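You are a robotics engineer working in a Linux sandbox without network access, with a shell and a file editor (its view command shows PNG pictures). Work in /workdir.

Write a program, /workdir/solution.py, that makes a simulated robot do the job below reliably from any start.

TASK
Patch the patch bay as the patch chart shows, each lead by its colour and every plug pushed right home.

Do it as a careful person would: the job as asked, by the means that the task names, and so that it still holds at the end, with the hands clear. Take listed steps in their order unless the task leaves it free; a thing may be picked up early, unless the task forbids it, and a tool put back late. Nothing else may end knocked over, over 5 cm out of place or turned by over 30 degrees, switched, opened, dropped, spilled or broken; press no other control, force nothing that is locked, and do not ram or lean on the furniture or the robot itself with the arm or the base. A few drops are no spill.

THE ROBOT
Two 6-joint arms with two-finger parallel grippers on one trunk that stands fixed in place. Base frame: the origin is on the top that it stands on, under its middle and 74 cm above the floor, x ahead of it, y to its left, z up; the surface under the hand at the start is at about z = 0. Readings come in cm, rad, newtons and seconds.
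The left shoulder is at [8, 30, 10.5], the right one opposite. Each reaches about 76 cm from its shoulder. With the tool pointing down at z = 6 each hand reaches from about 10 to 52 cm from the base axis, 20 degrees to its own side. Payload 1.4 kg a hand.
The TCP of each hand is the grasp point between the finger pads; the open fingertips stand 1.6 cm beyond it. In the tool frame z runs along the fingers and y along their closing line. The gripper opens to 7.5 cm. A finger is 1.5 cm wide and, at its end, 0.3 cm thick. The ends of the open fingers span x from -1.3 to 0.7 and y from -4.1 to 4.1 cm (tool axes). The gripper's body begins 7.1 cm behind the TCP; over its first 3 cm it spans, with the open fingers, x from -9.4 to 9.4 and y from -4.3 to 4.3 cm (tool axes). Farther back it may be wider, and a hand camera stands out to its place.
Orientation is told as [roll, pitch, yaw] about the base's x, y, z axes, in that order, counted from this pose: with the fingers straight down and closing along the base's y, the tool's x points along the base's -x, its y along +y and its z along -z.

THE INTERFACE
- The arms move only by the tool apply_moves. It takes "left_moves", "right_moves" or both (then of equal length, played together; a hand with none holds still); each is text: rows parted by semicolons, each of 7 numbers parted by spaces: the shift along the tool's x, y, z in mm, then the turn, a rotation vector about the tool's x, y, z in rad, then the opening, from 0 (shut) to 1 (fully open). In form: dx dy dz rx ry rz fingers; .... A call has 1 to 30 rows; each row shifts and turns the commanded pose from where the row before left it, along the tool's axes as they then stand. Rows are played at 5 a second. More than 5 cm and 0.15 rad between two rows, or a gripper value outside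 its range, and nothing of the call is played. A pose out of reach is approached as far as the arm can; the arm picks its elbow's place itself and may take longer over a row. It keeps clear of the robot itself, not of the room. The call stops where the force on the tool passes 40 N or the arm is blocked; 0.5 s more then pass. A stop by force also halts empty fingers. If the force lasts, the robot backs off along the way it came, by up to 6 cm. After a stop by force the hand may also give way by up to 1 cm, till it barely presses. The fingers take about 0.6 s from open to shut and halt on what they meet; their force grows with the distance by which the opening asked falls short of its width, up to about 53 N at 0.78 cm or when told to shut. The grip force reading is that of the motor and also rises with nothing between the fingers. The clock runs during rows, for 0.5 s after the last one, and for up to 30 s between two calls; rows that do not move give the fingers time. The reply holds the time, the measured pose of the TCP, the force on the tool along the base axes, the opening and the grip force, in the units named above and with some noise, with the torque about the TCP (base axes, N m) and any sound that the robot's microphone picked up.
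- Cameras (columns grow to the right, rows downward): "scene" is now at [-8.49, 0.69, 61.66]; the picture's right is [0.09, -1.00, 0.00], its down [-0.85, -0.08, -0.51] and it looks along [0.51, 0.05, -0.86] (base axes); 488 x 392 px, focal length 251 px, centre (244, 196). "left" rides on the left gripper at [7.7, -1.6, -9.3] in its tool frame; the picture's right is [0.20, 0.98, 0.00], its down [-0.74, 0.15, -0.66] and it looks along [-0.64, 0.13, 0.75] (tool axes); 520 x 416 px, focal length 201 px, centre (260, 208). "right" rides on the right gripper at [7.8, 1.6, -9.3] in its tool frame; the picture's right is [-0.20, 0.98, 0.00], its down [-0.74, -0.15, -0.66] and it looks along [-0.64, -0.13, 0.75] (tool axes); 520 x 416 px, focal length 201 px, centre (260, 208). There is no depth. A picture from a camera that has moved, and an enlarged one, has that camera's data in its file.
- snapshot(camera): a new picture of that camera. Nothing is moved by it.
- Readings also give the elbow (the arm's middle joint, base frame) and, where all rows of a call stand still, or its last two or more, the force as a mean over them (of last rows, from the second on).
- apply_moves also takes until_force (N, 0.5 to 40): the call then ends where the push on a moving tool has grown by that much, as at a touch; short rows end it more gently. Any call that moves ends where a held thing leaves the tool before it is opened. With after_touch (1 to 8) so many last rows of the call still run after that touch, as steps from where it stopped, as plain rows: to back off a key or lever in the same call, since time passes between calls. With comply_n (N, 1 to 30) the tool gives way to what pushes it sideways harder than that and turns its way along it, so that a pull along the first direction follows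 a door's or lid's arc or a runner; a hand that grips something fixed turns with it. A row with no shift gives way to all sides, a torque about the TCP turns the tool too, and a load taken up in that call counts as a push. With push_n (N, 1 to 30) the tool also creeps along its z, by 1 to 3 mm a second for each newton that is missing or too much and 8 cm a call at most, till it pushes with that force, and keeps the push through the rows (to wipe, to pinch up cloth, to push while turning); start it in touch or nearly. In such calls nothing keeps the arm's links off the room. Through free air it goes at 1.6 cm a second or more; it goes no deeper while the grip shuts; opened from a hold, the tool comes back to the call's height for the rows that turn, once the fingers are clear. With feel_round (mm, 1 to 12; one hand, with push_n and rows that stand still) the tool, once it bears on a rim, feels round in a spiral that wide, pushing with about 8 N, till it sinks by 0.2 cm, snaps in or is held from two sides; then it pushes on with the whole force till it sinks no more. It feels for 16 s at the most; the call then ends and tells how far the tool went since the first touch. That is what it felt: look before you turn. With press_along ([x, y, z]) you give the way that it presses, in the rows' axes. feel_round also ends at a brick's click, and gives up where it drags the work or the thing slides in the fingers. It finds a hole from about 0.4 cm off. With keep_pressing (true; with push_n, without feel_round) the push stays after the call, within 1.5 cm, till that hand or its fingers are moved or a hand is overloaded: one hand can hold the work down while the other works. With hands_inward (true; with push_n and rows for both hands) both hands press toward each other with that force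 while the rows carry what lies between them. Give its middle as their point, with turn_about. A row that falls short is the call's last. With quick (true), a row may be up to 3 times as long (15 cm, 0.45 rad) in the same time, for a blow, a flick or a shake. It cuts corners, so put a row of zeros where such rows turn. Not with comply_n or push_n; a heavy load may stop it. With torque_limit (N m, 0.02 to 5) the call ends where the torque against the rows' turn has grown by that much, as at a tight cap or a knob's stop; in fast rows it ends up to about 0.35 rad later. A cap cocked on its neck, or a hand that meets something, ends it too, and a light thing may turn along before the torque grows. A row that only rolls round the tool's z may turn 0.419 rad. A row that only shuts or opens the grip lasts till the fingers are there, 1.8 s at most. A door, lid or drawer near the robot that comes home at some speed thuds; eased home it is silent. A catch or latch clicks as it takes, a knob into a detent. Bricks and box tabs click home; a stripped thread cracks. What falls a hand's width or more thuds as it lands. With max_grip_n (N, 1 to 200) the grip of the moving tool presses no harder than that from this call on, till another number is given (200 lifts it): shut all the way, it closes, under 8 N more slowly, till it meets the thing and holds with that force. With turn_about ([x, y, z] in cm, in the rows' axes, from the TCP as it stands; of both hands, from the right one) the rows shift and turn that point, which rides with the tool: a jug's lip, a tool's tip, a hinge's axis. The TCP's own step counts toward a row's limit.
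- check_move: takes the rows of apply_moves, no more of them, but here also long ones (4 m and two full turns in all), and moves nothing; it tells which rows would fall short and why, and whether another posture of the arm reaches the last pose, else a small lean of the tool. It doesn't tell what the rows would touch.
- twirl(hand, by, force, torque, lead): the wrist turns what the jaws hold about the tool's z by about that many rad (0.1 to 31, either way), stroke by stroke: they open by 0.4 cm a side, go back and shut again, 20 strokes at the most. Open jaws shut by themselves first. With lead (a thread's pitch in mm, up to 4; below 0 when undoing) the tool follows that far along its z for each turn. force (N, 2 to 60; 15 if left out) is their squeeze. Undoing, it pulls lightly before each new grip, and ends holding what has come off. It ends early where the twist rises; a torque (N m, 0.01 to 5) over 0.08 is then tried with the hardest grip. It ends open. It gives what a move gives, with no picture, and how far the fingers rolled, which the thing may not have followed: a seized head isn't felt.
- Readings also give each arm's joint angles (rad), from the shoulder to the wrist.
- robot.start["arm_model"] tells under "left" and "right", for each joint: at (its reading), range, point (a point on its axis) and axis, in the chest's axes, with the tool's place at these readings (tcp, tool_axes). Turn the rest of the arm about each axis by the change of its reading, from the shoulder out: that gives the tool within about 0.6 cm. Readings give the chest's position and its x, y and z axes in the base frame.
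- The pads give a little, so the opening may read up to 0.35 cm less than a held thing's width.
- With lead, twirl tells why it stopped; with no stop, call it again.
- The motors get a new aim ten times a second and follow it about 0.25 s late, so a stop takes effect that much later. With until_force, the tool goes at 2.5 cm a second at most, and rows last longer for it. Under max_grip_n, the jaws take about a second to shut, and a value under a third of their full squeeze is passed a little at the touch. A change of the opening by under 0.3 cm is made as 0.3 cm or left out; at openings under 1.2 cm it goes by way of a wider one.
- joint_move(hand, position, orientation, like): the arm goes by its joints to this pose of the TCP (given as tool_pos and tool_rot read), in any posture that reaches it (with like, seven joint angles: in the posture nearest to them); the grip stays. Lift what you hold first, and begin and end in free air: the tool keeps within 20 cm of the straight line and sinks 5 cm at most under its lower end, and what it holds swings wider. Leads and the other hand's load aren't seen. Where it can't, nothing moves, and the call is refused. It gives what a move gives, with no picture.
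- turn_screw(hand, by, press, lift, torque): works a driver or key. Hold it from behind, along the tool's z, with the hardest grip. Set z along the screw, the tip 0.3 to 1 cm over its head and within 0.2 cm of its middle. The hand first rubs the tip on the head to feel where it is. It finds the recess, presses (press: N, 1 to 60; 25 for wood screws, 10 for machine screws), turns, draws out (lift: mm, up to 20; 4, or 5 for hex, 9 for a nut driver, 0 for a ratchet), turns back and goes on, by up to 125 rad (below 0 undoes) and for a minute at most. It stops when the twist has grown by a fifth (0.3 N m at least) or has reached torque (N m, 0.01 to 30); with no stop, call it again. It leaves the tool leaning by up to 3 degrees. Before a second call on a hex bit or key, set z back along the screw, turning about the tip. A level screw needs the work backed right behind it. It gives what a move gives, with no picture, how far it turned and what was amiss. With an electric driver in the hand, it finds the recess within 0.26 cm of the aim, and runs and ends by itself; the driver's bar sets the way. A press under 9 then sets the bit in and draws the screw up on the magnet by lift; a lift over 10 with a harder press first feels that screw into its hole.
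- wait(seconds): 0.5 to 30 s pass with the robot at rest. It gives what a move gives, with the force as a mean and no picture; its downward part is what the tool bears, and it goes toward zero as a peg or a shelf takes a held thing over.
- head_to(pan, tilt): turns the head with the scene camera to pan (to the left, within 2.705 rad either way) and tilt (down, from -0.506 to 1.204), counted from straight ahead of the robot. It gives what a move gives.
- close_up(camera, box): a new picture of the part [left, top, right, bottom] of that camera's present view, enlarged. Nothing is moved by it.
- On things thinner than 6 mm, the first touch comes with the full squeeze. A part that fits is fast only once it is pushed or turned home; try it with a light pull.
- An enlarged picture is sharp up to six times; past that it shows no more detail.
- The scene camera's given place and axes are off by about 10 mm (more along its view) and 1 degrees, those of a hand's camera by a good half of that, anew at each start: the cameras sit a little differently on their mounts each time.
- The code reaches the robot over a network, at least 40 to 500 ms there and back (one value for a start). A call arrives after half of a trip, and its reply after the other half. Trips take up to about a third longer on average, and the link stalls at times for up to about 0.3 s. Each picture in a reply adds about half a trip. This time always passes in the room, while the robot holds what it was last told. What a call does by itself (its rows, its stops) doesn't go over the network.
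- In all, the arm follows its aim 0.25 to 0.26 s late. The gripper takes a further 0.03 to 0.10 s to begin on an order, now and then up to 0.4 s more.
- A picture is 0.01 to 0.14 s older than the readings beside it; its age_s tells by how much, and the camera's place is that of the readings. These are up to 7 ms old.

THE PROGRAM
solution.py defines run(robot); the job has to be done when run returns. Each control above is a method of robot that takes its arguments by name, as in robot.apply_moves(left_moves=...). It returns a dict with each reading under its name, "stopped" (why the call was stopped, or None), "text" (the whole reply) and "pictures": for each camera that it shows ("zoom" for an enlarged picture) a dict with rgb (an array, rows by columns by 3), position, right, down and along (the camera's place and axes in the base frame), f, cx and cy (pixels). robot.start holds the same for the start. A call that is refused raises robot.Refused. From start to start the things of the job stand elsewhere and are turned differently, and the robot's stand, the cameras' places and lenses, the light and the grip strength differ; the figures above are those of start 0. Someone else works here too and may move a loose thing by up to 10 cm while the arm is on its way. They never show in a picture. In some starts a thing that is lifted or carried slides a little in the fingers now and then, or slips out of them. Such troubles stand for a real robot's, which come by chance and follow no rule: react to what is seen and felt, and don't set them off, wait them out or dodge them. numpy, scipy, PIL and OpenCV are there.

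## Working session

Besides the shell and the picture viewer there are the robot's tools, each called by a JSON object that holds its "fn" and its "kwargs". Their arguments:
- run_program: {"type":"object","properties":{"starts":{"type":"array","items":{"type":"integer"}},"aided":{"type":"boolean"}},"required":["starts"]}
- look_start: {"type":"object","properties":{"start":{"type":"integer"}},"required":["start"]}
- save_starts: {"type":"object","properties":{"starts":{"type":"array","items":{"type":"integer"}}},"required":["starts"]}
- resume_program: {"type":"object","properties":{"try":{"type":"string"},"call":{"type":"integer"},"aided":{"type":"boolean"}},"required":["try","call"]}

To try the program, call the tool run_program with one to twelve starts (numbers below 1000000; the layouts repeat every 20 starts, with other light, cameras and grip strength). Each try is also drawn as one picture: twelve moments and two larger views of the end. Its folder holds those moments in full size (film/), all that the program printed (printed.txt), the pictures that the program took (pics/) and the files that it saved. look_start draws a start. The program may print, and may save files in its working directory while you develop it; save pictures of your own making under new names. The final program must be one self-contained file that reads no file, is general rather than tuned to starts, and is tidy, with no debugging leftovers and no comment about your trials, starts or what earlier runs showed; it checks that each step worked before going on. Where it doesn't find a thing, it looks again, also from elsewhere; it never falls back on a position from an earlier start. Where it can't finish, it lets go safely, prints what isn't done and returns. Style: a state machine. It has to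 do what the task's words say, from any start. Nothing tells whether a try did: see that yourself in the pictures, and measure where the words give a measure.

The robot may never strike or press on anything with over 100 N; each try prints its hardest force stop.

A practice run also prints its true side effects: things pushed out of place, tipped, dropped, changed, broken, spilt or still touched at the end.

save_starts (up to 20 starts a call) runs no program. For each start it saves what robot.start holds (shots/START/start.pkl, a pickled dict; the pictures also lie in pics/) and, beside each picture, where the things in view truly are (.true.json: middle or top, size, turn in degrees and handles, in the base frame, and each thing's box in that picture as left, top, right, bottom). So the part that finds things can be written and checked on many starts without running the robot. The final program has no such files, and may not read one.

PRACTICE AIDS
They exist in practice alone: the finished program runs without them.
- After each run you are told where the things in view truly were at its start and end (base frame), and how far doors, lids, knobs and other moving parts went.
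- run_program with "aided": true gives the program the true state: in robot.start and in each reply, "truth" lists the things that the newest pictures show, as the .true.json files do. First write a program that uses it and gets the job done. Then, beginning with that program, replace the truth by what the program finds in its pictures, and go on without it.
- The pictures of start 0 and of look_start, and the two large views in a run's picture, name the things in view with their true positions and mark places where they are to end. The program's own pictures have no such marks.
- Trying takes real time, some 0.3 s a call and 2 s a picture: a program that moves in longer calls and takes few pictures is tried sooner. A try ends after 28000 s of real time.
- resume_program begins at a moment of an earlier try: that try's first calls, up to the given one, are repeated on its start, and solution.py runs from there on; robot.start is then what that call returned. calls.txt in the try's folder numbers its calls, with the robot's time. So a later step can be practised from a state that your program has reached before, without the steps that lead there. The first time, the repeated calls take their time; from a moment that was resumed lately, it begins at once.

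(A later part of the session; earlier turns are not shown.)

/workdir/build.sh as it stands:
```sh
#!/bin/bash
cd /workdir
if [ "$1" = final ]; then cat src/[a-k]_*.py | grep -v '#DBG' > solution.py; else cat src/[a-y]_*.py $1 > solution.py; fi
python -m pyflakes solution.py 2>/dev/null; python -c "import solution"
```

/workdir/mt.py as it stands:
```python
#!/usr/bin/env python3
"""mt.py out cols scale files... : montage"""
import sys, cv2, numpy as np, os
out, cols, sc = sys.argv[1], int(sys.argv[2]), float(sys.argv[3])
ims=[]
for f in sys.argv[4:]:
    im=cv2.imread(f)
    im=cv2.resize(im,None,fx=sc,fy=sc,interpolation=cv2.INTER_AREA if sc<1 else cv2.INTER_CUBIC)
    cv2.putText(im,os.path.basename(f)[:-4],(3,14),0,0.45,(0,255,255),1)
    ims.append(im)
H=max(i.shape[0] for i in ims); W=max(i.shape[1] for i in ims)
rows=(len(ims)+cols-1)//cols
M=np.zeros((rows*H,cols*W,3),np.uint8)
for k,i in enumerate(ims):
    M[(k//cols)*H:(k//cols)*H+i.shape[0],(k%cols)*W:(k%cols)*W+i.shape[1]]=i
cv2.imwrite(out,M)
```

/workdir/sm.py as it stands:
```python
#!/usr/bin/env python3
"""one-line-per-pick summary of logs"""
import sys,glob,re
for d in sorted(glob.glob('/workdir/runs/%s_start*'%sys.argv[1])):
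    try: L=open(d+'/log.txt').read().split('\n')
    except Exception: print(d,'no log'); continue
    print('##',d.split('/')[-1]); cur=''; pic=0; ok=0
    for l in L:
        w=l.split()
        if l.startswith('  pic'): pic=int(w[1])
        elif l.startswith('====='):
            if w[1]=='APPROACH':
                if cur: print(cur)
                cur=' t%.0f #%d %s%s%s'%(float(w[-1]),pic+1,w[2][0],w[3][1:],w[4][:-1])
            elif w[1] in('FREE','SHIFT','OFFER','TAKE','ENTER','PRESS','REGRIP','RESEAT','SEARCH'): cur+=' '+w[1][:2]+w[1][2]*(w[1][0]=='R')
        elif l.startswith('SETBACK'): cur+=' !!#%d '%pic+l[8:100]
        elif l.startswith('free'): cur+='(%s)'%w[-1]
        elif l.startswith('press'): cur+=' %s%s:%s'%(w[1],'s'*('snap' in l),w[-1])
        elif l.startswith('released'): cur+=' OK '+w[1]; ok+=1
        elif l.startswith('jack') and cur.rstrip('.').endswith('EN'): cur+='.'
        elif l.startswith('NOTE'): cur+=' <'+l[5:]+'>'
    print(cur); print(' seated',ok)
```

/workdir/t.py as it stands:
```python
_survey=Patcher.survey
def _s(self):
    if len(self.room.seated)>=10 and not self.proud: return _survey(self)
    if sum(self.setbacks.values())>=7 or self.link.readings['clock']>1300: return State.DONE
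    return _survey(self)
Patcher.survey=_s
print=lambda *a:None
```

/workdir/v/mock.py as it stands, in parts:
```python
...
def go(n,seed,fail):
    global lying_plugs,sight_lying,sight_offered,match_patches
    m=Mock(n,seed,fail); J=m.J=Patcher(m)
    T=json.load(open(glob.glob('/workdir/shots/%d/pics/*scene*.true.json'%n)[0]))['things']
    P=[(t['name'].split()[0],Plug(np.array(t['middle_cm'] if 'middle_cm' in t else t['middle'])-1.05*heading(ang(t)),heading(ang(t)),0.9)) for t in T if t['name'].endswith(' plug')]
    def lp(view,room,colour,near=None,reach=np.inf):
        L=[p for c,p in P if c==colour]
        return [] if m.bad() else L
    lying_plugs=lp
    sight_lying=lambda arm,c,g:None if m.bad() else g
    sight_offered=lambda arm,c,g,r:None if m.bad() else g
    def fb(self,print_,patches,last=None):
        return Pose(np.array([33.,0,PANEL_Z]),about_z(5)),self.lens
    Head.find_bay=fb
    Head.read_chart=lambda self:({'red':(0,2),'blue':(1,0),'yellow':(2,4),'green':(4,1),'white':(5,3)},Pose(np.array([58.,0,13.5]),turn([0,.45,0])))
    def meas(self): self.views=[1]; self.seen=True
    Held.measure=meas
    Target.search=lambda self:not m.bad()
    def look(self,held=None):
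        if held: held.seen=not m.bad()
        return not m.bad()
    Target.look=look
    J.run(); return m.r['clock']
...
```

```bash
cd /workdir && sed -i "s/np.array(t\['middle_cm'\] if 'middle_cm' in t else t\['middle'\])/np.array(t['centre'])/" v/mock.py && time python3 v/mock.py "[0,13]" 0.08 2>&1 | tail -20
```

```text
0 3408 64s Not done: red in front jack 3, red in back jack 1, blue in front jack 1, blue in back jack 2, yellow in front jack 5, yellow in back jack 3, green in 
13 5400 81s Not done: red in front jack 3, red in back jack 1, blue in front jack 1, blue in back jack 2, yellow in front jack 5, yellow in back jack 3, green in 
Counter({'SURVEY': 188, 'APPROACH': 186, 'PICK': 173, 'OFFER': 148, 'TAKE': 146, 'AIM': 122, 'ENTER': 120, 'PRESS': 116, 'RELEASE': 116, 'RECOVER': 70, 'SET_UP': 2, 'FREE': 1, 'SHIFT': 1})
real	2m25.405s
user	2m25.369s
sys	0m0.200s
```

```bash
cd /workdir && sed -i "s/^    Head.find_bay=fb/    Head.find_bay=fb\n    match_patches=lambda *a:(0,0,np.array([0.9 if m.rnd.random()<0.01 else 0.1]))/" v/mock.py && time python3 v/mock.py "[1,4,7]" 0.2 2>&1 | tail -20; ./build.sh t.py
```

```text
1 1405 23s Not done: blue in front jack 1, blue in back jack 2, yellow in front jack 5, white in back jack 6
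4 975 22s Not done: blue in back jack 2, yellow in front jack 5, yellow in back jack 3
7 900 27s Not done: red in front jack 3, red in back jack 1, blue in front jack 1, blue in back jack 2, yellow in front jack 5, yellow in back jack 3, green in 
Counter({'SURVEY': 111, 'APPROACH': 100, 'RECOVER': 89, 'PICK': 75, 'OFFER': 42, 'TAKE': 36, 'AIM': 18, 'ENTER': 16, 'PRESS': 15, 'RELEASE': 15, 'SEARCH': 7, 'SHIFT': 4, 'SET_UP': 3, 'FREE': 3})
real	1m12.680s
user	1m12.418s
sys	0m0.305s
```

{"fn": "run_program", "kwargs": {"starts": [20,21,30,33]}}

```text
start 20: the program ran to its end; ended at 1092 s after 779 calls; force stops 0; side effects: none; picture: runs/033_start20/film.png
truly, at the start (base frame, cm): red lead middle [45.4, 23.0, 0.3]; red plug middle [35.0, 24.9, 0.7], turned -80.0 degrees; red plug middle [35.7, 20.6, 0.7], turned -80.0 degrees; blue lead middle [33.9, 16.0, 0.3]; blue plug middle [24.6, 23.0, 0.7], turned -116.0 degrees; blue plug middle [22.7, 19.1, 0.7], turned -116.0 degrees; yellow lead middle [27.5, -20.2, 0.3]; yellow plug middle [16.5, -16.4, 0.7], turned -98.0 degrees; yellow plug middle [15.9, -20.7, 0.7], turned -98.0 degrees; green lead middle [40.2, -30.8, 0.3]; green plug middle [29.1, -27.3, 0.7], turned -97.0 degrees; green plug middle [28.6, -31.6, 0.7], turned -97.0 degrees; white lead middle [43.0, 34.5, 0.3]; white plug middle [33.2, 40.7, 0.7], turned -111.0 degrees; white plug middle [31.6, 36.6, 0.7], turned -111.0 degrees; tailpiece middle [43.1, -39.0, 0.7], turned -90.0 degrees
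truly, at the end (base frame, cm): red lead middle [34.5, 8.1, 9.3]; red plug middle [32.2, 2.1, 6.4], turned 112.0 degrees; red plug middle [37.3, 10.0, 6.8], turned 75.0 degrees; blue lead middle [34.5, 9.9, 8.5]; blue plug middle [37.2, 6.1, 6.4], turned 99.0 degrees; yellow lead middle [34.9, -0.5, 9.0]; yellow plug middle [32.1, -5.9, 6.4], turned 44.0 degrees; yellow plug middle [37.2, 2.1, 6.4], turned -176.0 degrees; green lead middle [30.2, 3.7, 6.0]; green plug middle [27.0, -10.0, 0.7], turned -5.0 degrees; white lead middle [30.3, 5.0, 7.5]; white plug middle [32.1, -1.9, 6.4], turned 96.0 degrees; white plug middle [32.1, 20.1, 2.2], turned 166.0 degrees; guitar bridge middle [30.5, -39.0, 0.7], turned -90.0 degrees; pickup ring middle [30.5, -45.3, 0.5], turned -90.0 degrees; tailpiece middle [43.1, -39.0, 0.7], turned -90.0 degrees

start 21: the program ran to its end; ended at 1309 s after 854 calls; force stops 2, the hardest at 40 N; side effects: none; picture: runs/033_start21/film.png
truly, at the start (base frame, cm): red lead middle [49.3, 16.9, 0.3]; red plug middle [38.4, 20.9, 0.7], turned -99.0 degrees; red plug middle [37.7, 16.5, 0.7], turned -99.0 degrees; blue lead middle [35.7, 20.7, 0.3]; blue plug middle [24.4, 23.4, 0.7], turned -92.0 degrees; blue plug middle [24.3, 19.0, 0.7], turned -92.0 degrees; yellow lead middle [44.9, -23.4, 0.3]; yellow plug middle [34.0, -21.5, 0.7], turned -69.0 degrees; yellow plug middle [35.5, -25.6, 0.7], turned -69.0 degrees; green lead middle [39.1, -36.0, 0.3]; green plug middle [28.8, -30.7, 0.7], turned -106.0 degrees; green plug middle [27.6, -34.9, 0.7], turned -106.0 degrees; white lead middle [51.6, 33.1, 0.3]; white plug middle [40.1, 34.3, 0.7], turned -85.0 degrees; white plug middle [40.5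, 29.9, 0.7], turned -85.0 degrees; tailpiece middle [43.1, -44.0, 0.7], turned -90.0 degrees
truly, at the end (base frame, cm): red lead middle [37.7, 2.9, 9.3]; red plug middle [34.8, 1.8, 6.4], turned 117.0 degrees; blue lead middle [44.2, 4.5, 9.2]; blue plug middle [37.5, 9.4, 6.4], turned 128.0 degrees; blue plug middle [40.9, 3.9, 6.4], turned 103.0 degrees; yellow lead middle [37.0, -5.2, 8.8]; yellow plug middle [39.6, 0.1, 6.4], turned -57.0 degrees; yellow plug middle [32.1, -5.7, 6.4], turned 40.0 degrees; green lead middle [36.9, -0.1, 9.7]; green plug middle [36.8, -7.4, 6.4], turned -46.0 degrees; green plug middle [36.2, 5.6, 6.5], turned 48.0 degrees; white lead middle [31.0, -0.7, 4.7]; white plug middle [33.5, -2.0, 6.4], turned 81.0 degrees; white plug middle [33.6, 12.7, 0.7], turned 162.0 degrees; guitar bridge middle [30.5, -44.0, 0.7], turned -90.0 degrees; pickup ring middle [30.5, -50.3, 0.5], turned -90.0 degrees

start 30: the program ran to its end; ended at 727 s after 418 calls; force stops 1, the hardest at 40 N; side effects: none; picture: runs/033_start30/film.png
truly, at the start (base frame, cm): red lead middle [46.1, 25.8, 0.5]; red plug middle [38.9, 23.5, 0.7], turned -72.0 degrees; red plug middle [40.2, 19.3, 0.7], turned -72.0 degrees; blue lead middle [36.6, 28.6, 0.3]; blue plug middle [25.8, 32.8, 0.7], turned -100.0 degrees; blue plug middle [25.0, 28.5, 0.7], turned -100.0 degrees; yellow lead middle [51.0, -19.5, 0.3]; yellow plug middle [39.5, -17.6, 0.7], turned -89.0 degrees; yellow plug middle [39.6, -22.0, 0.7], turned -89.0 degrees; green lead middle [31.2, -25.0, 0.3]; green plug middle [21.0, -19.5, 0.7], turned -107.0 degrees; green plug middle [19.7, -23.7, 0.7], turned -107.0 degrees; white lead middle [28.4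, 46.1, 0.3]; tailpiece middle [43.1, -39.0, 0.7], turned -90.0 degrees; guitar bridge middle [30.5, -39.0, 0.7], turned -90.0 degrees; pickup ring middle [42.7, -45.3, 0.5], turned -90.0 degrees
truly, at the end (base frame, cm): red lead middle [33.9, 2.0, 9.4]; red plug middle [28.4, 3.0, 6.4], turned 108.0 degrees; red plug middle [40.0, 0.3, 2.4], turned 68.0 degrees; blue lead middle [27.1, 4.5, 7.1]; blue plug middle [18.3, 4.7, 0.7], turned -146.0 degrees; blue plug middle [29.1, 17.6, 2.4], turned 30.0 degrees; yellow lead middle [33.7, -0.8, 9.7]; yellow plug middle [33.3, 2.4, 6.4], turned -79.0 degrees; yellow plug middle [27.5, -5.0, 6.4], turned 51.0 degrees; green lead middle [31.9, -0.7, 9.2]; green plug middle [43.3, -3.1, 1.8], turned 115.0 degrees; green plug middle [28.8, 6.9, 6.4], turned 55.0 degrees; white lead middle [28.4, 46.1, 0.3]; white plug middle [17.1, 42.7, 0.7], turned -53.0 degrees; white plug middle [19.7, 39.2, 0.7], turned -53.0 degrees; guitar bridge middle [30.5, -39.0, 0.7], turned -90.0 degrees

start 33: the program ran to its end; ended at 778 s after 475 calls; force stops 2, the hardest at 40 N; side effects: none; picture: runs/033_start33/film.png
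truly, at the start (base frame, cm): red lead middle [52.8, 15.9, 0.3]; red plug middle [43.6, 23.0, 0.7], turned -117.0 degrees; red plug middle [41.6, 19.1, 0.7], turned -117.0 degrees; blue lead middle [33.7, 28.6, 0.3]; blue plug middle [22.2, 30.2, 0.7], turned -87.0 degrees; blue plug middle [22.4, 25.8, 0.7], turned -87.0 degrees; yellow lead middle [43.3, -21.1, 0.3]; yellow plug middle [34.9, -17.9, 0.7], turned -125.0 degrees; yellow plug middle [32.4, -21.5, 0.7], turned -125.0 degrees; green lead middle [29.2, -33.6, 0.3]; green plug middle [21.0, -25.6, 0.7], turned -127.0 degrees; green plug middle [18.3, -29.1, 0.7], turned -127.0 degrees; white lead middle [34.4, 38.1, 0.3]; white plug middle [22.9, 36.7, 0.7], turned -94.0 degrees; tailpiece middle [43.1, -39.0, 0.7], turned -90.0 degrees; guitar bridge middle [30.5, -39.0, 0.7], turned -90.0 degrees
truly, at the end (base frame, cm): red lead middle [35.7, 3.5, 7.0]; red plug middle [26.6, 3.6, 6.4], turned 114.0 degrees; red plug middle [37.9, 13.3, 0.7], turned -8.0 degrees; blue lead middle [20.7, 15.2, 7.7]; blue plug middle [21.9, 16.5, 0.7], turned 7.0 degrees; blue plug middle [26.8, 11.6, 6.4], turned -33.0 degrees; yellow lead middle [32.0, 1.0, 10.1]; yellow plug middle [31.6, 3.4, 6.4], turned 57.0 degrees; yellow plug middle [26.3, -4.5, 6.4], turned 60.0 degrees; green lead middle [29.2, -33.6, 0.3]; green plug middle [21.0, -25.6, 0.7], turned -127.0 degrees; green plug middle [18.3, -29.1, 0.7], turned -127.0 degrees; white lead middle [22.8, 3.3, 4.8]; white plug middle [26.5, -0.5, 6.4], turned 112.0 degrees; white plug middle [20.0, 6.1, 1.3], turned -32.0 degrees; guitar bridge middle [30.5, -39.0, 0.7], turned -90.0 degrees
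```

```bash
cd /workdir && python3 sm.py 033
```

```text
## 033_start20
 t13 #6 b10 FR(0.23) SH
 t51 #11 b10 OF TA EN.... PR 14:2.04 18s:2.36 REG PR 14:3.00 18:3.02 22:3.03 OK 3.02
 t154 #36 b01 SH
 t188 #43 b01 OF TA EN.... PR 14:1.86 18s:3.06 OK 2.67
 t267 #62 r12 OF TA EN... PR 14:2.00 18s:3.06 OK 2.74
 t345 #80 r00 OF TA !!#85 TAKE the right hand hasn't got the red plug: its fingers are 1.85 cm apart
 t413 #89 r00 OF TA EN.............. PR 14:1.79 18:2.61 22:2.79 24:2.78 26:2.85 26:2.87 REG PR 14:1.67 18:1.95 22:2.72 24:2.85 26:2.81 26:2.85 REG PR 14:1.52 18:1.84 22:2.72 24:2.84 26:2.79 26:2.80 REG !!#136 REGRIP the red plug doesn't go home RES REG PR 14:3.52 18:3.84 22:4.16 OK 3.73
 t645 #150 g11 OF TA EN........ PR 14:1.55 18s:2.20 REG PR 14:1.30 REG PR 14:1.16 REG !!#176 REGRIP the green plug doesn't go home RES REG !!#180 REGRIP the left hand hasn't got the green plug: its fingers are 0.43 cm apart
 t791 #184 y14 OF TA EN... PR 14:2.10 18:2.80 22:2.67 24:2.72 26:2.74 26:2.79 REG PR 14s:3.09 OK 2.73
 t890 #208 y02 OF TA EN.... PR 14:1.96 18s:3.02 OK 2.60
 t971 #228 w13 OF TA EN... PR 14:1.88 18s:3.06 OK 2.70
 t1048 #245 w05 !!#245 APPROACH the white plug isn't where it was seen
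 t1070 #249 w05 !!#249 APPROACH the white plug isn't where it was seen
 seated 7
## 033_start21
 t15 #6 y14 FR(0.23) SH
 t57 #11 y14 OF TA EN.... PR 14:2.05 18s:3.07 OK 2.54
 t142 #29 y02 OF TA EN.... PR 14:2.00 18s:3.06 OK 3.02
 t224 #48 b10 OF TA EN.... PR 14:2.00 18s:3.05 OK 2.46
 t314 #67 b01 OF TA EN.... PR 14:1.99 18s:3.01 OK 2.40
 t401 #87 r12 OF TA EN.... PR 14:2.01 18s:3.00 OK 2.79
 t487 #106 r00 !!#108 PICK the right hand hasn't got the red plug: its fingers are 0.0 cm apart
 t520 #112 r00 OF TA EN... PR 14:1.93 18s:3.00 OK 2.47
 t608 #132 g11 OF TA EN... PR 14:2.07 18s:3.04 OK 2.17
 t694 #150 g04 OF TA EN........................ PR 14:2.04 18:2.85 22:2.97 REG PR 14:2.07 18:1.96 22:2.15 24:2.50 26s:1.24 26:2.42 REG PR 14:1.50 18:2.67 22:2.76 24:2.38 REG !!#221 REGRIP the green plug doesn't go home RES REG PR 14:2.49 18:2.51 22:2.54 24:2.66 26:2.75 26:2.39 REG PR 14:2.62 18:3.00 22:3.03 REG !!#240 REGRIP the green plug doesn't go home
 t1035 #244 w13 OF TA EN........ PR 14:1.89 18s:2.58 OK 2.13 SE
 t1157 #268 w05 !!#268 APPROACH the white plug isn't where it was seen SE
 t1192 #273 w05 !!#273 APPROACH the white plug isn't where it was seen SE
 t1233 #278 w05 !!#279 APPROACH the white plug isn't where it was seen SE
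 t1275 #284 w05 !!#286 APPROACH the white plug isn't where it was seen
 seated 8
## 033_start30
 t16 #6 y14 OF TA EN... PR 14:2.11 18s:3.01 OK 2.64
 t113 #24 y02 !!#25 PICK the right hand hasn't got the yellow plug: its fingers are 0.0 cm apart
 t145 #29 y02 OF TA EN......... PR 14:2.02 18:2.91 22:3.06 REG PR 14:2.74 18:2.80 22:2.87 24:2.80 26:2.80 REG PR 14:2.79 18s:3.02 OK 2.50
 t315 #67 g11 OF TA EN... PR 14:2.07 18s:3.03 OK 2.72
 t406 #86 g04 !!#87 PICK the green plug lies where the left hand cannot take it
 t445 #91 g04 !!#92 PICK the green plug isn't under the hand
 t470 #96 r12 OF TA EN.... PR 14:2.10 18s:3.02 OK 2.48
 t564 #115 b10 OF TA !!#119 TAKE the right hand hasn't got the blue plug: its fingers are 1.98 cm apart
 t640 #123 b10 !!#125 PICK the blue plug lies where the left hand cannot take it
 t679 #129 b10 !!#129 APPROACH the blue plug lies where the left hand cannot take it
 t703 #133 b10 !!#133 APPROACH the blue plug lies where the left hand cannot take it
 seated 4
## 033_start33
 t20 #7 y14 OF TA EN.... PR 14:2.04 18s:3.01 OK 2.71
 t110 #25 y02 !!#28 PICK the right hand hasn't got the yellow plug: its fingers are 0.0 cm apart
 t147 #32 y02 !!#32 APPROACH the yellow plug lies where the right hand cannot take it
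 t170 #36 y02 OF TA EN...... PR 14:2.04 18s:3.08 OK 2.82
 t272 #59 r12 OF TA EN.... PR 14:1.95 18s:3.07 OK 2.74
 t359 #78 b10 OF TA !!#83 TAKE the right hand hasn't got the blue plug: its fingers are 2.2 cm apart
 t429 #87 b10 OF TA EN... PR 14:2.01 18s:3.07 OK 2.70
 t511 #105 w13 OF TA EN..... PR 14:2.00 18s:3.00 OK 2.48
 t604 #125 w05 SH
 t666 #132 b01 !!#132 APPROACH the blue plug isn't where it was seen
 t694 #136 b01 !!#135 APPROACH the right arm didn't get there: out of reach
 t721 #139 b01 !!#138 APPROACH the right arm didn't get there: out of reach <recover back_off the right arm didn't get there: out of reach> <recover back_off the right arm didn't get there: out of reach>
 t749 #142 b01 !!#141 APPROACH the right arm didn't get there: out of reach <recover back_off the right arm didn't get there: out of reach> <recover back_off the right arm didn't get there: out of reach>
 seated 5
```

View /workdir/runs/033_start21/film.png

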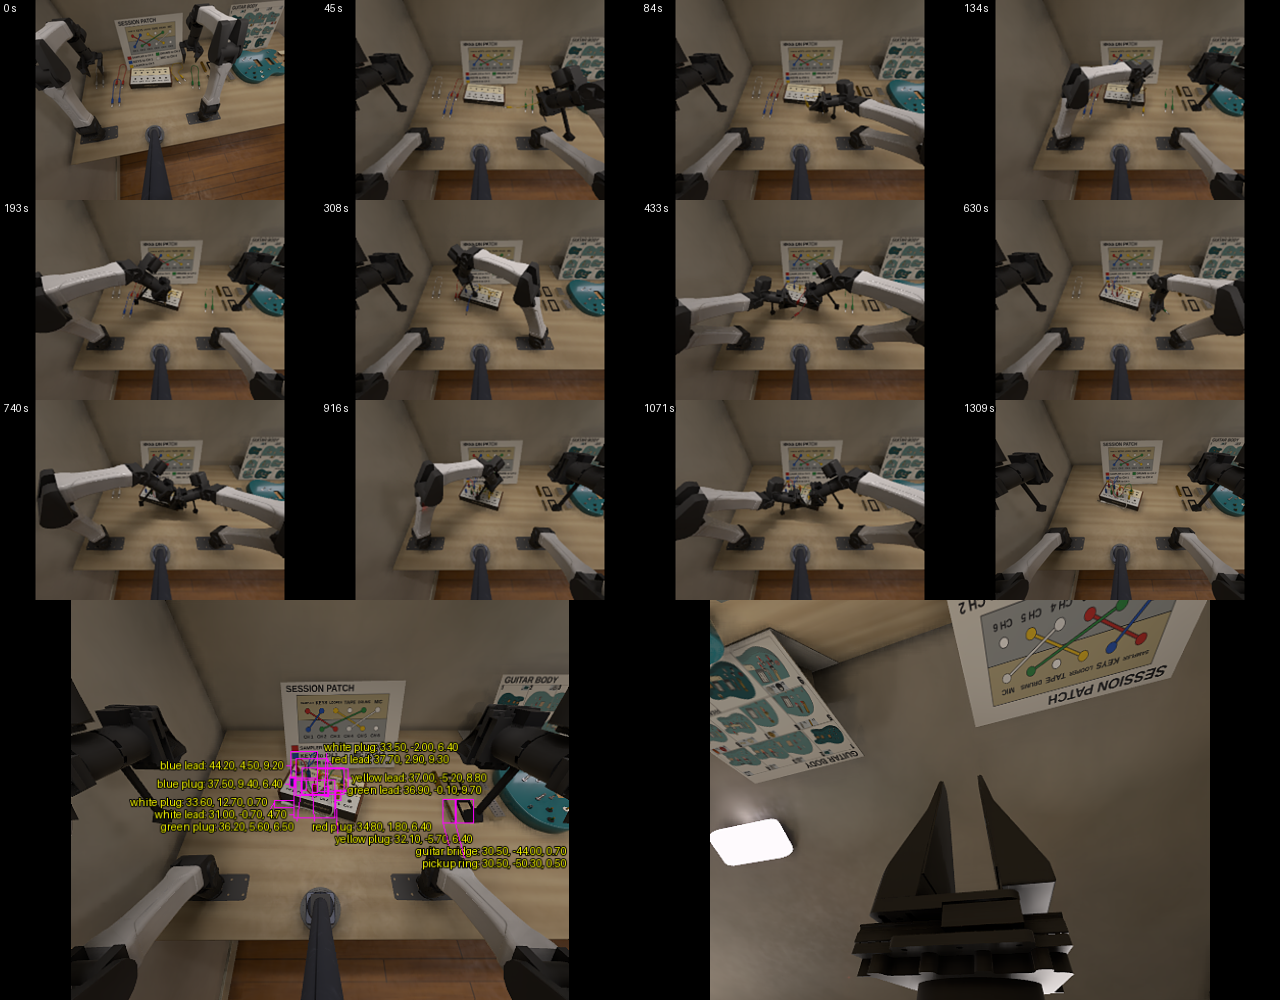

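```bash
cd /workdir && rm -f v/a.png; python3 mt.py v/a.png 4 0.75 runs/033_start20/m08[2-5]*.jpg runs/033_start30/m11[6-9]*.jpg runs/033_start33/m08[0-3]*.jpg; awk '/TAKE red \(0 0\)/,/SETBACK/' runs/033_start20/log.txt | head -30; grep -B22 -m1 "SETBACK TAKE" runs/033_start30/log.txt;  grep -B22 -m1 "SETBACK TAKE" runs/033_start33/log.txt
```

```text
===== TAKE red (0 0) 369.50
  mv 374.8 r [21.35 -1.49 15.2 ] lag [ 0.16  0.33 -0.2 ] F [1 0 2] gap 3.46
sight (0.87 0.55 0.87 0.86) [ 0.56  0.03 -1.37] [ 0.02  0.33 -0.94]
  pic 82 offer
offer [-3.32 -0.97  4.66] [ 0.42 -0.03  0.91]
  mv 377.2 r [22.12  1.55 14.29] lag [0.58 0.33 0.26] F [-2 -4 -1] gap 3.46
sight (0.83 0.84 0.82 0.87) [ 0.05 -0.25  0.13] [ 0.02  0.31 -0.95]
  pic 83 offer
offer [-1.59 -0.5   1.63] [ 0.45 -0.02  0.89]
  mv 379.5 r [22.54  3.49 14.55] lag [0.39 0.34 0.31] F [-2 -4 -3] gap 3.46
sight (0.73 0.75 0.83 0.79) [ 0.16  0.38 -0.13] [ 0.02  0.35 -0.94]
  pic 84 offer
offer [-0.19 -0.35  0.81] [ 0.41 -0.    0.91]
  mv 381.5 r [22.67  3.79 14.54] lag [0.51 0.36 0.23] F [-2 -4 -1] gap 3.46
sight (0.87 0.86 0.86 0.52) [ 0.1  -0.1   0.06] [ 0.03  0.35 -0.94]
  pic 85 offer
offer [ 0.04 -0.36  0.49] [ 0.41 -0.02  0.91]
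  mv 388.1 r [22.15  3.93 14.54] lag [0.94 0.16 0.17] F [-3 -5 -2] gap 1.85
SETBACK TAKE the right hand hasn't got the red plug: its fingers are 1.85 cm apart
===== TAKE red (0 0) 437.40
  mv 442.6 r [21.61 -1.48 15.86] lag [-0.4   0.18 -0.53] F [ 1 -1  1] gap 3.50
sight (0.85 0.84 0.56 0.84) [ 0.4  -0.79 -0.81] [ 0.05  0.28 -0.96]
  pic 91 offer
offer [-2.63 -0.27  3.87] [ 0.48 -0.04  0.88]
  mv 444.7 r [21.89  0.56 15.21] lag [0.34 0.36 0.24] F [-2 -4  0] gap 3.50
sight (0.85 0.86 0.86 0.87) [ 0.07  0.2  -0.02] [ 0.04  0.32 -0.95]
  pic 92 offer
offer [-1.76 -0.21  2.12] [0.44 0.01 0.9 ]
  mv 446.8 r [22.22  2.8  15.4 ] lag [0.26 0.52 0.2 ] F [-2 -3 -3] gap 3.50
sight (0.84 0.84 0.84 0.86) [ 0.02 -0.03  0.11] [ 0.05  0.31 -0.95]
grasp True -2.90 left [23.05 33.88  1.6 ] [-0.1   0.01 -0.99] 2.20 bias [-0.12 -0.58  0.  ]
  mv 581.5 l [23.34 33.37  1.68] lag [-0.71 -0.02 -0.78] F [ 3 -1  8] gap 2.21 stops so far: 1, the hardest at 40 N
  mv 583.0 l [23.34 33.33  1.68] lag [-0.71  0.02 -0.78] F [ 0 -1  6] gap 0.51 stops so far: 1, the hardest at 40 N
  mv 584.5 l [23.71 33.28  4.52] lag [-0.11  0.03  0.29] F [ 0  1 -3] gap 0.51 stops so far: 1, the hardest at 40 N
===== OFFER blue (1 0) 584.50
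meeting [22.  6. 12.] 85
  mv 587.1 l [22.3  20.17  4.44] lag [-0.03 -0.59  0.  ] F [-2  3  0] gap 0.51 stops so far: 1, the hardest at 40 N
  mv 592.4 l [21.97  6.08 12.08] lag [-0.24 -0.14 -0.27] F [0 1 2] gap 0.51 stops so far: 1, the hardest at 40 N
===== TAKE blue (1 0) 592.40
  mv 598.1 r [21.35 -1.05 15.82] lag [-0.06  0.04 -0.53] F [0 0 2] gap 3.54 stops so far: 1, the hardest at 40 N
sight (0.89 0.89 0.88 0.86) [-0.35  0.89 -0.13] [ 0.06  0.4  -0.91]
  pic 117 offer
offer [-4.17  0.24  4.45] [ 0.36 -0.04  0.93]
  mv 600.9 r [21.4   2.32 15.55] lag [-0.09  0.2  -0.4 ] F [1 2 4] gap 3.54 stops so far: 1, the hardest at 40 N
sight (0.84 0.85 0.84 0.54) [ 0.14 -0.02 -0.06] [ 0.07  0.46 -0.88]
  pic 118 offer
offer [-1.83 -0.07  2.02] [ 0.35 -0.01  0.94]
  mv 603.5 r [21.58  4.53 15.92] lag [-0.21  0.18 -0.49] F [ 0 -1  1] gap 3.54 stops so far: 1, the hardest at 40 N
sight (0.89 0.89 0.87 0.89) [-0.   -0.15 -0.  ] [ 0.09  0.47 -0.88]
  pic 119 offer
offer [ 0.06 -0.11  0.5 ] [ 0.41 -0.02  0.91]
  mv 610.6 r [21.4   4.55 15.88] lag [-0.04  0.01 -0.59] F [ 0 -3  3] gap 1.98 stops so far: 1, the hardest at 40 N
SETBACK TAKE the right hand hasn't got the blue plug: its fingers are 1.98 cm apart
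===== OFFER blue (1 0) 380.30
meeting [22.  6. 12.] 85
  mv 382.3 l [19.66 19.91  4.53] lag [-0.03 -0.16  0.18] F [-4  5 -1] gap 0.48 stops so far: 1, the hardest at 40 N
  mv 387.7 l [21.7   6.12 12.23] lag [ 0.03 -0.18 -0.12] F [ 3 -1  1] gap 0.48 stops so far: 1, the hardest at 40 N
===== TAKE blue (1 0) 387.70
  mv 393.1 r [21.2  -0.85 15.65] lag [-0.17 -0.08 -0.28] F [-2 -1 -2] gap 3.44 stops so far: 1, the hardest at 40 N
sight (0.83 0.87 0.50 0.85) [ 0.22  0.11 -0.23] [-0.02  0.24 -0.97]
  pic 80 offer
offer [-3.69 -0.26  3.72] [0.51 0.01 0.86]
  mv 395.6 r [21.66  1.69 15.73] lag [0.23 0.51 0.31] F [-1 -5 -3] gap 3.44 stops so far: 1, the hardest at 40 N
sight (0.83 0.84 0.84 0.88) [ 0.04  0.35 -0.05] [ 0.    0.31 -0.95]
  pic 81 offer
offer [-2.04 -0.01  2.24] [ 0.44 -0.01  0.9 ]
  mv 398.0 r [22.07  4.24 15.81] lag [0.03 0.52 0.36] F [-2 -6 -3] gap 3.44 stops so far: 1, the hardest at 40 N
sight (0.91 0.92 0.90 0.92) [-0.08 -0.54  0.18] [-0.02  0.25 -0.97]
  pic 82 offer
offer [ 0.13  0.19 -0.01] [0.5  0.02 0.86]
  mv 400.0 r [21.94  3.82 16.23] lag [-0.21 -0.37  0.24] F [5 7 2] gap 3.48 stops so far: 1, the hardest at 40 N
sight (0.85 0.88 0.87 0.86) [-0.07 -0.04  0.14] [-0.02  0.21 -0.98]
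  pic 83 offer
offer [0.05 0.16 0.47] [0.54 0.01 0.84]
  mv 401.9 r [21.96  3.5  16.28] lag [-0.17 -0.07  0.15] F [1 0 0] gap 2.20 stops so far: 2, the hardest at 40 N stopped in row 1 (right hand): the force on the tool passed its limit at 40 N (the readings are from after the stop); the commanded pose is now the measured one
SETBACK TAKE the right hand hasn't got the blue plug: its fingers are 2.2 cm apart
```

View /workdir/v/a.png

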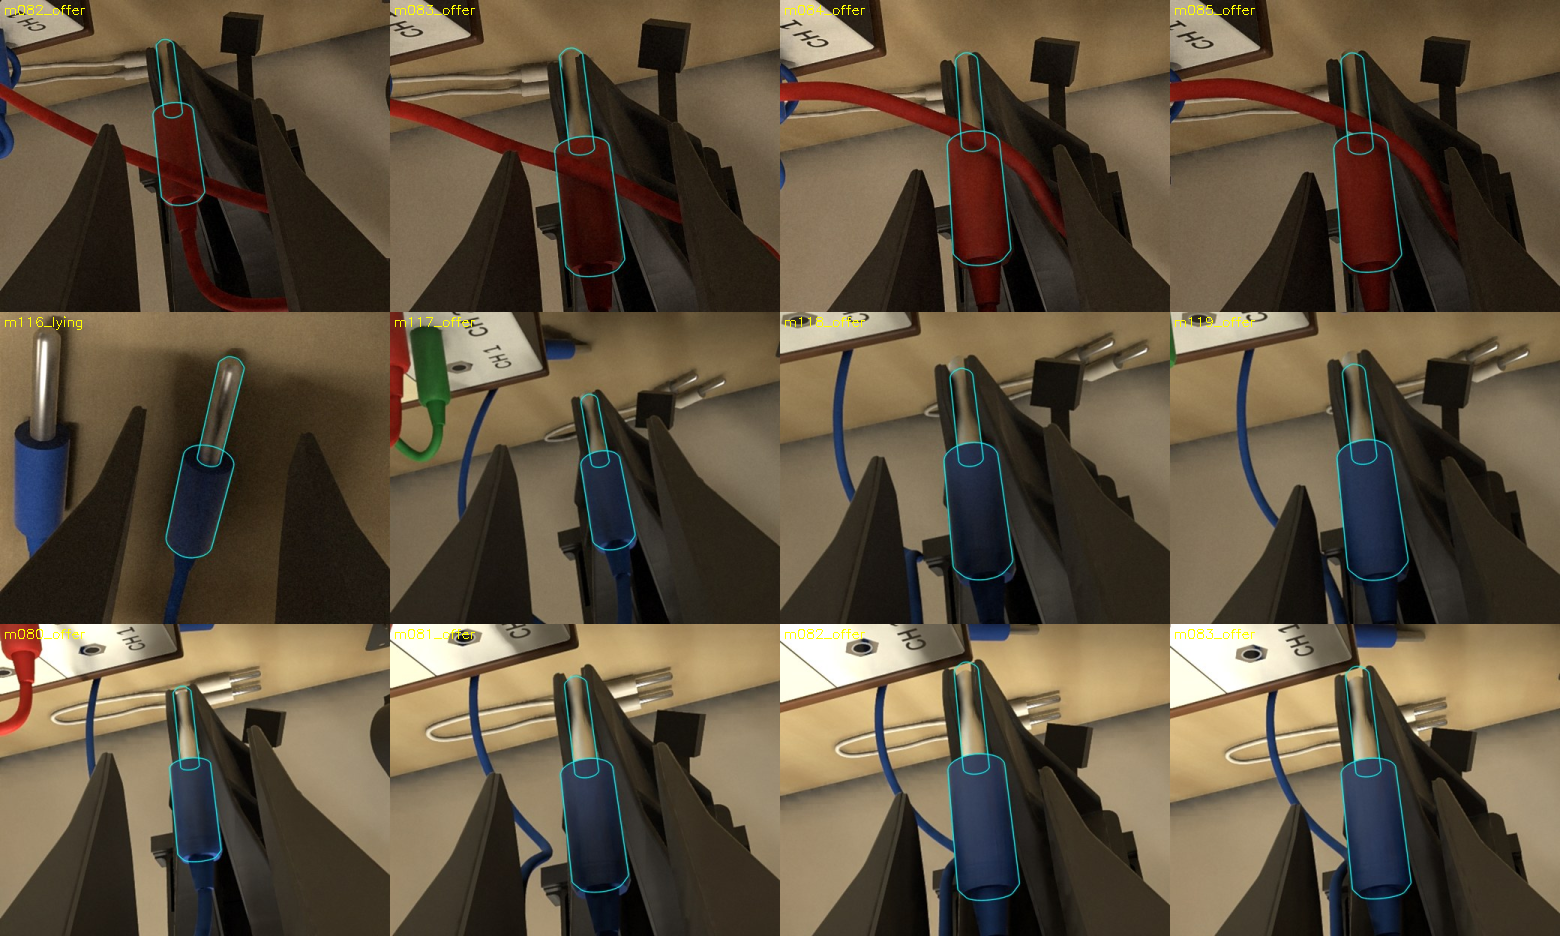

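```bash
cd /workdir && cat > v/t18.py <<'EOF'
import sys,glob,re,cv2,numpy as np
# bay views after every first-plug insertion
run=sys.argv[1]; ims=[]
for d in sorted(glob.glob('/workdir/runs/%s_start*'%run)):
    L=open(d+'/log.txt').read().split('\n'); want=None; info=''
    for i,l in enumerate(L):
        w=l.split()
        if l.startswith('grasp'): g=w[3]
        if l.startswith('===== RELEASE') and w[3]=='(1': want=w[2]
        if want and l.startswith('  pic') and w[2]=='survey' and 'survey' in L[i+1]:
            k=int(w[1]); a=cv2.imread(d+'/m%03d_survey.jpg'%(k+(g=='right')))
            a=cv2.resize(a,None,fx=0.8,fy=0.8,interpolation=cv2.INTER_AREA)
            cv2.putText(a,'%s #%d %s %s'%(d[-2:],k,want,g),(4,14),0,0.5,(0,255,255),1); ims.append(a); want=None
h,w=ims[0].shape[:2]; ims=[cv2.resize(a,(w,h)) for a in ims]
while len(ims)%4: ims.append(0*ims[0])
cv2.imwrite('/workdir/v/a.png',np.vstack([np.hstack(ims[i:i+4]) for i in range(0,len(ims),4)]))
EOF
rm -f v/a.png; python3 v/t18.py 033
```

```text
(no output)
```

View /workdir/v/a.png

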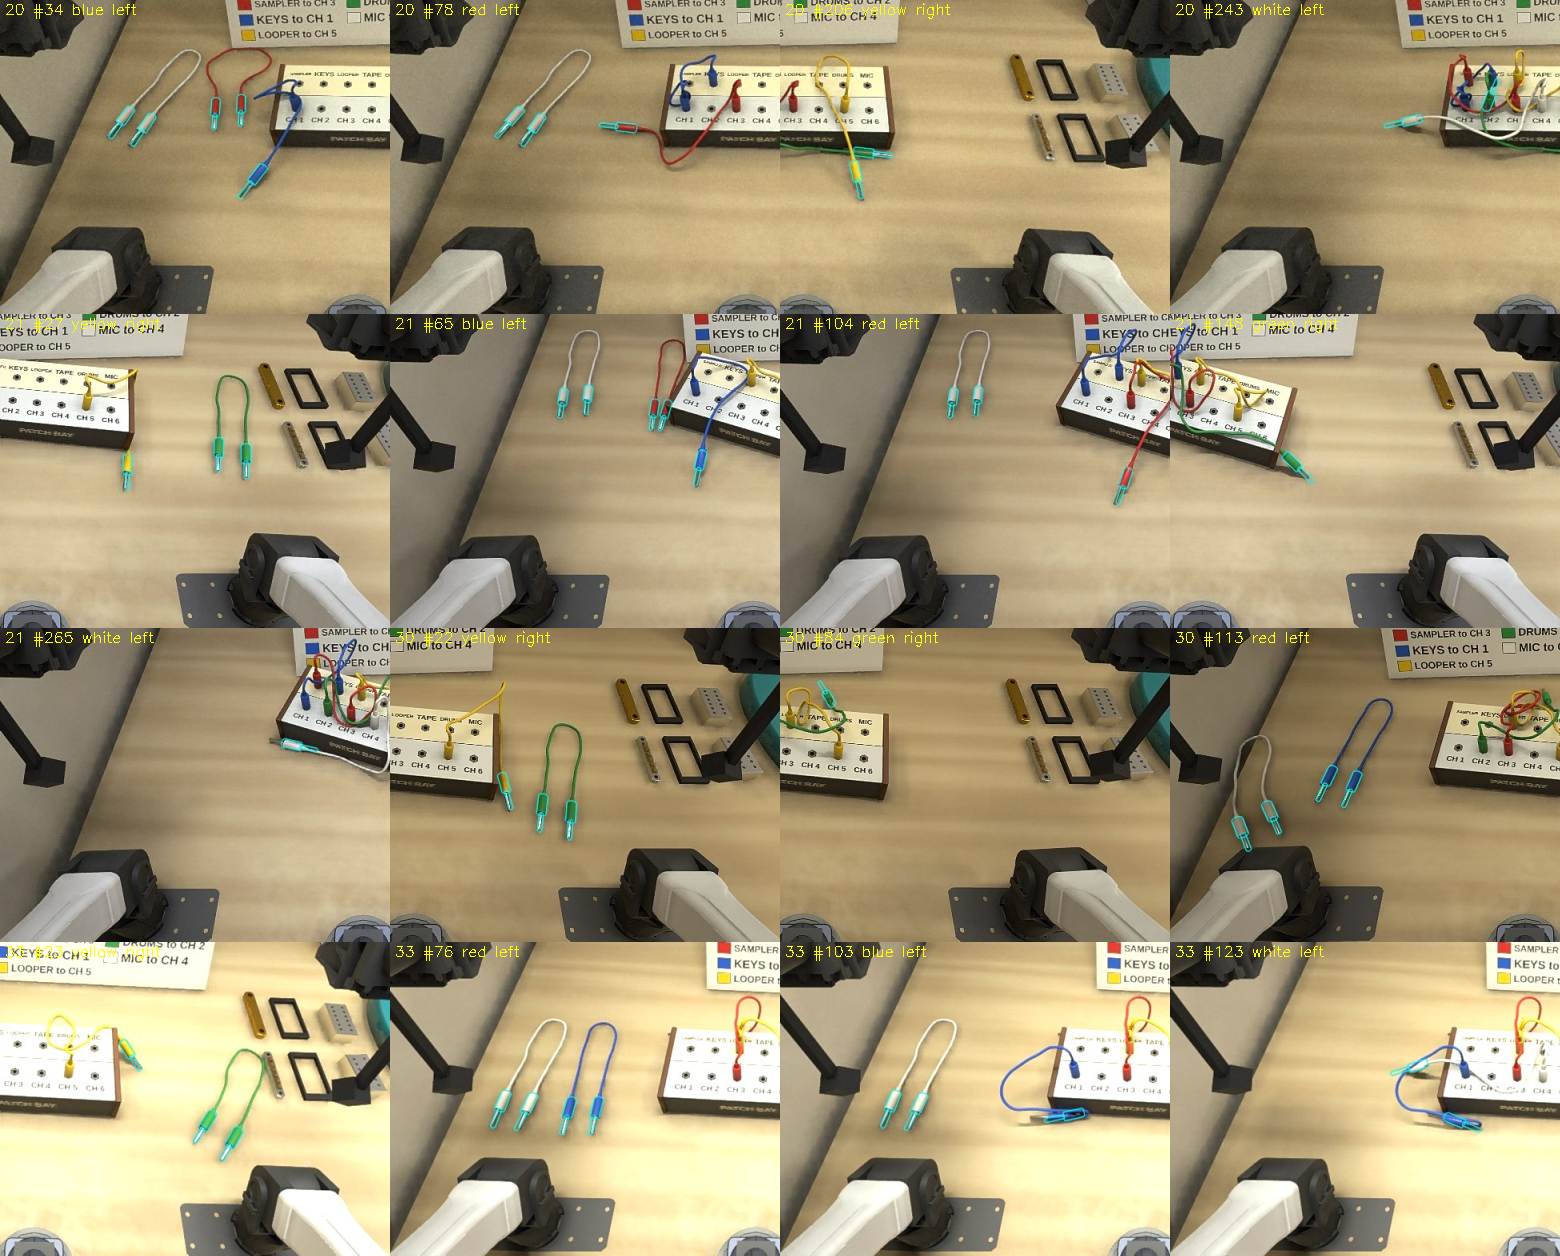

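```bash
cd /workdir && ls runs/033_start20/m{09[3-9],1[0-4]?}*.jpg | xargs -n1 basename | tr '\n' ' '; rm -f v/a.png; python3 mt.py v/a.png 5 0.6 $(ls runs/033_start20/m{09[5-9],10?,11[0-6]}*jack.jpg runs/033_start20/m{120,128,136,139,141,143,145}*.jpg | head -25)
```

```text
m093_offer.jpg m094_held.jpg m095_held.jpg m096_panel.jpg m097_held.jpg m098_jack.jpg m099_jack.jpg m100_jack.jpg m101_jack.jpg m102_held.jpg m103_jack.jpg m104_jack.jpg m105_jack.jpg m106_held.jpg m107_jack.jpg m108_jack.jpg m109_jack.jpg m110_jack.jpg m111_held.jpg m112_jack.jpg m113_jack.jpg m114_jack.jpg m115_jack.jpg m116_jack.jpg m117_jack.jpg m118_jack.jpg m119_jack.jpg m120_jack.jpg m121_jack.jpg m122_jack.jpg m123_jack.jpg m124_jack.jpg m125_jack.jpg m126_jack.jpg m127_jack.jpg m128_jack.jpg m129_jack.jpg m130_jack.jpg m131_jack.jpg m132_jack.jpg m133_jack.jpg m134_jack.jpg m135_jack.jpg m136_jack.jpg m137_bay.jpg m138_panel.jpg m139_jack.jpg m140_lost.jpg m141_jack.jpg m142_jack.jpg m143_jack.jpg m144_jack.jpg m145_jack.jpg m146_jack.jpg m147_bay.jpg m148_survey.jpg m149_survey.jpg 
```

View /workdir/v/a.png

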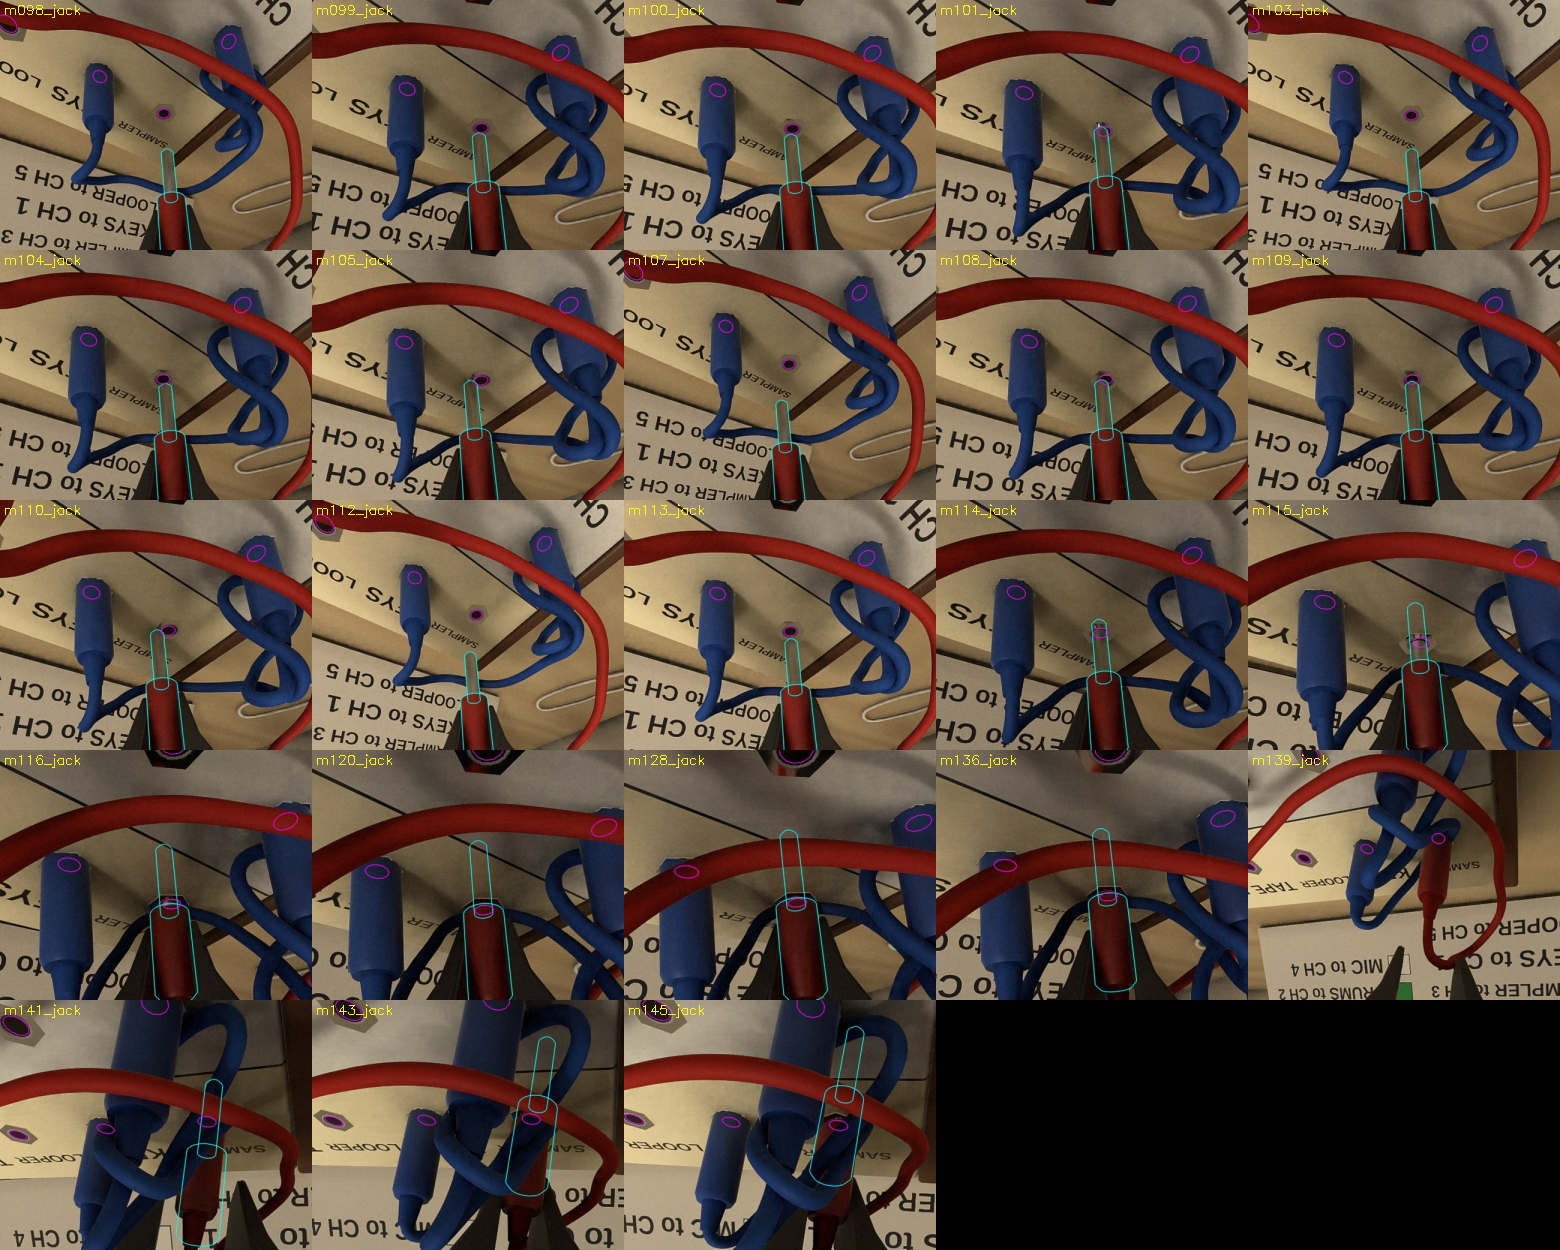

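```bash
cd /workdir && rm -f v/a.png; python3 mt.py v/a.png 5 0.6 runs/033_start20/m{158,160,161,163,165,166,167,168,170,174}*.jpg runs/033_start20/m{192,194,195,196,197,200,202,203,204,205}*.jpg  runs/033_start30/m{037,039,041,043,045,047,048,050,056,062}*.jpg
```

```text
(no output)
```

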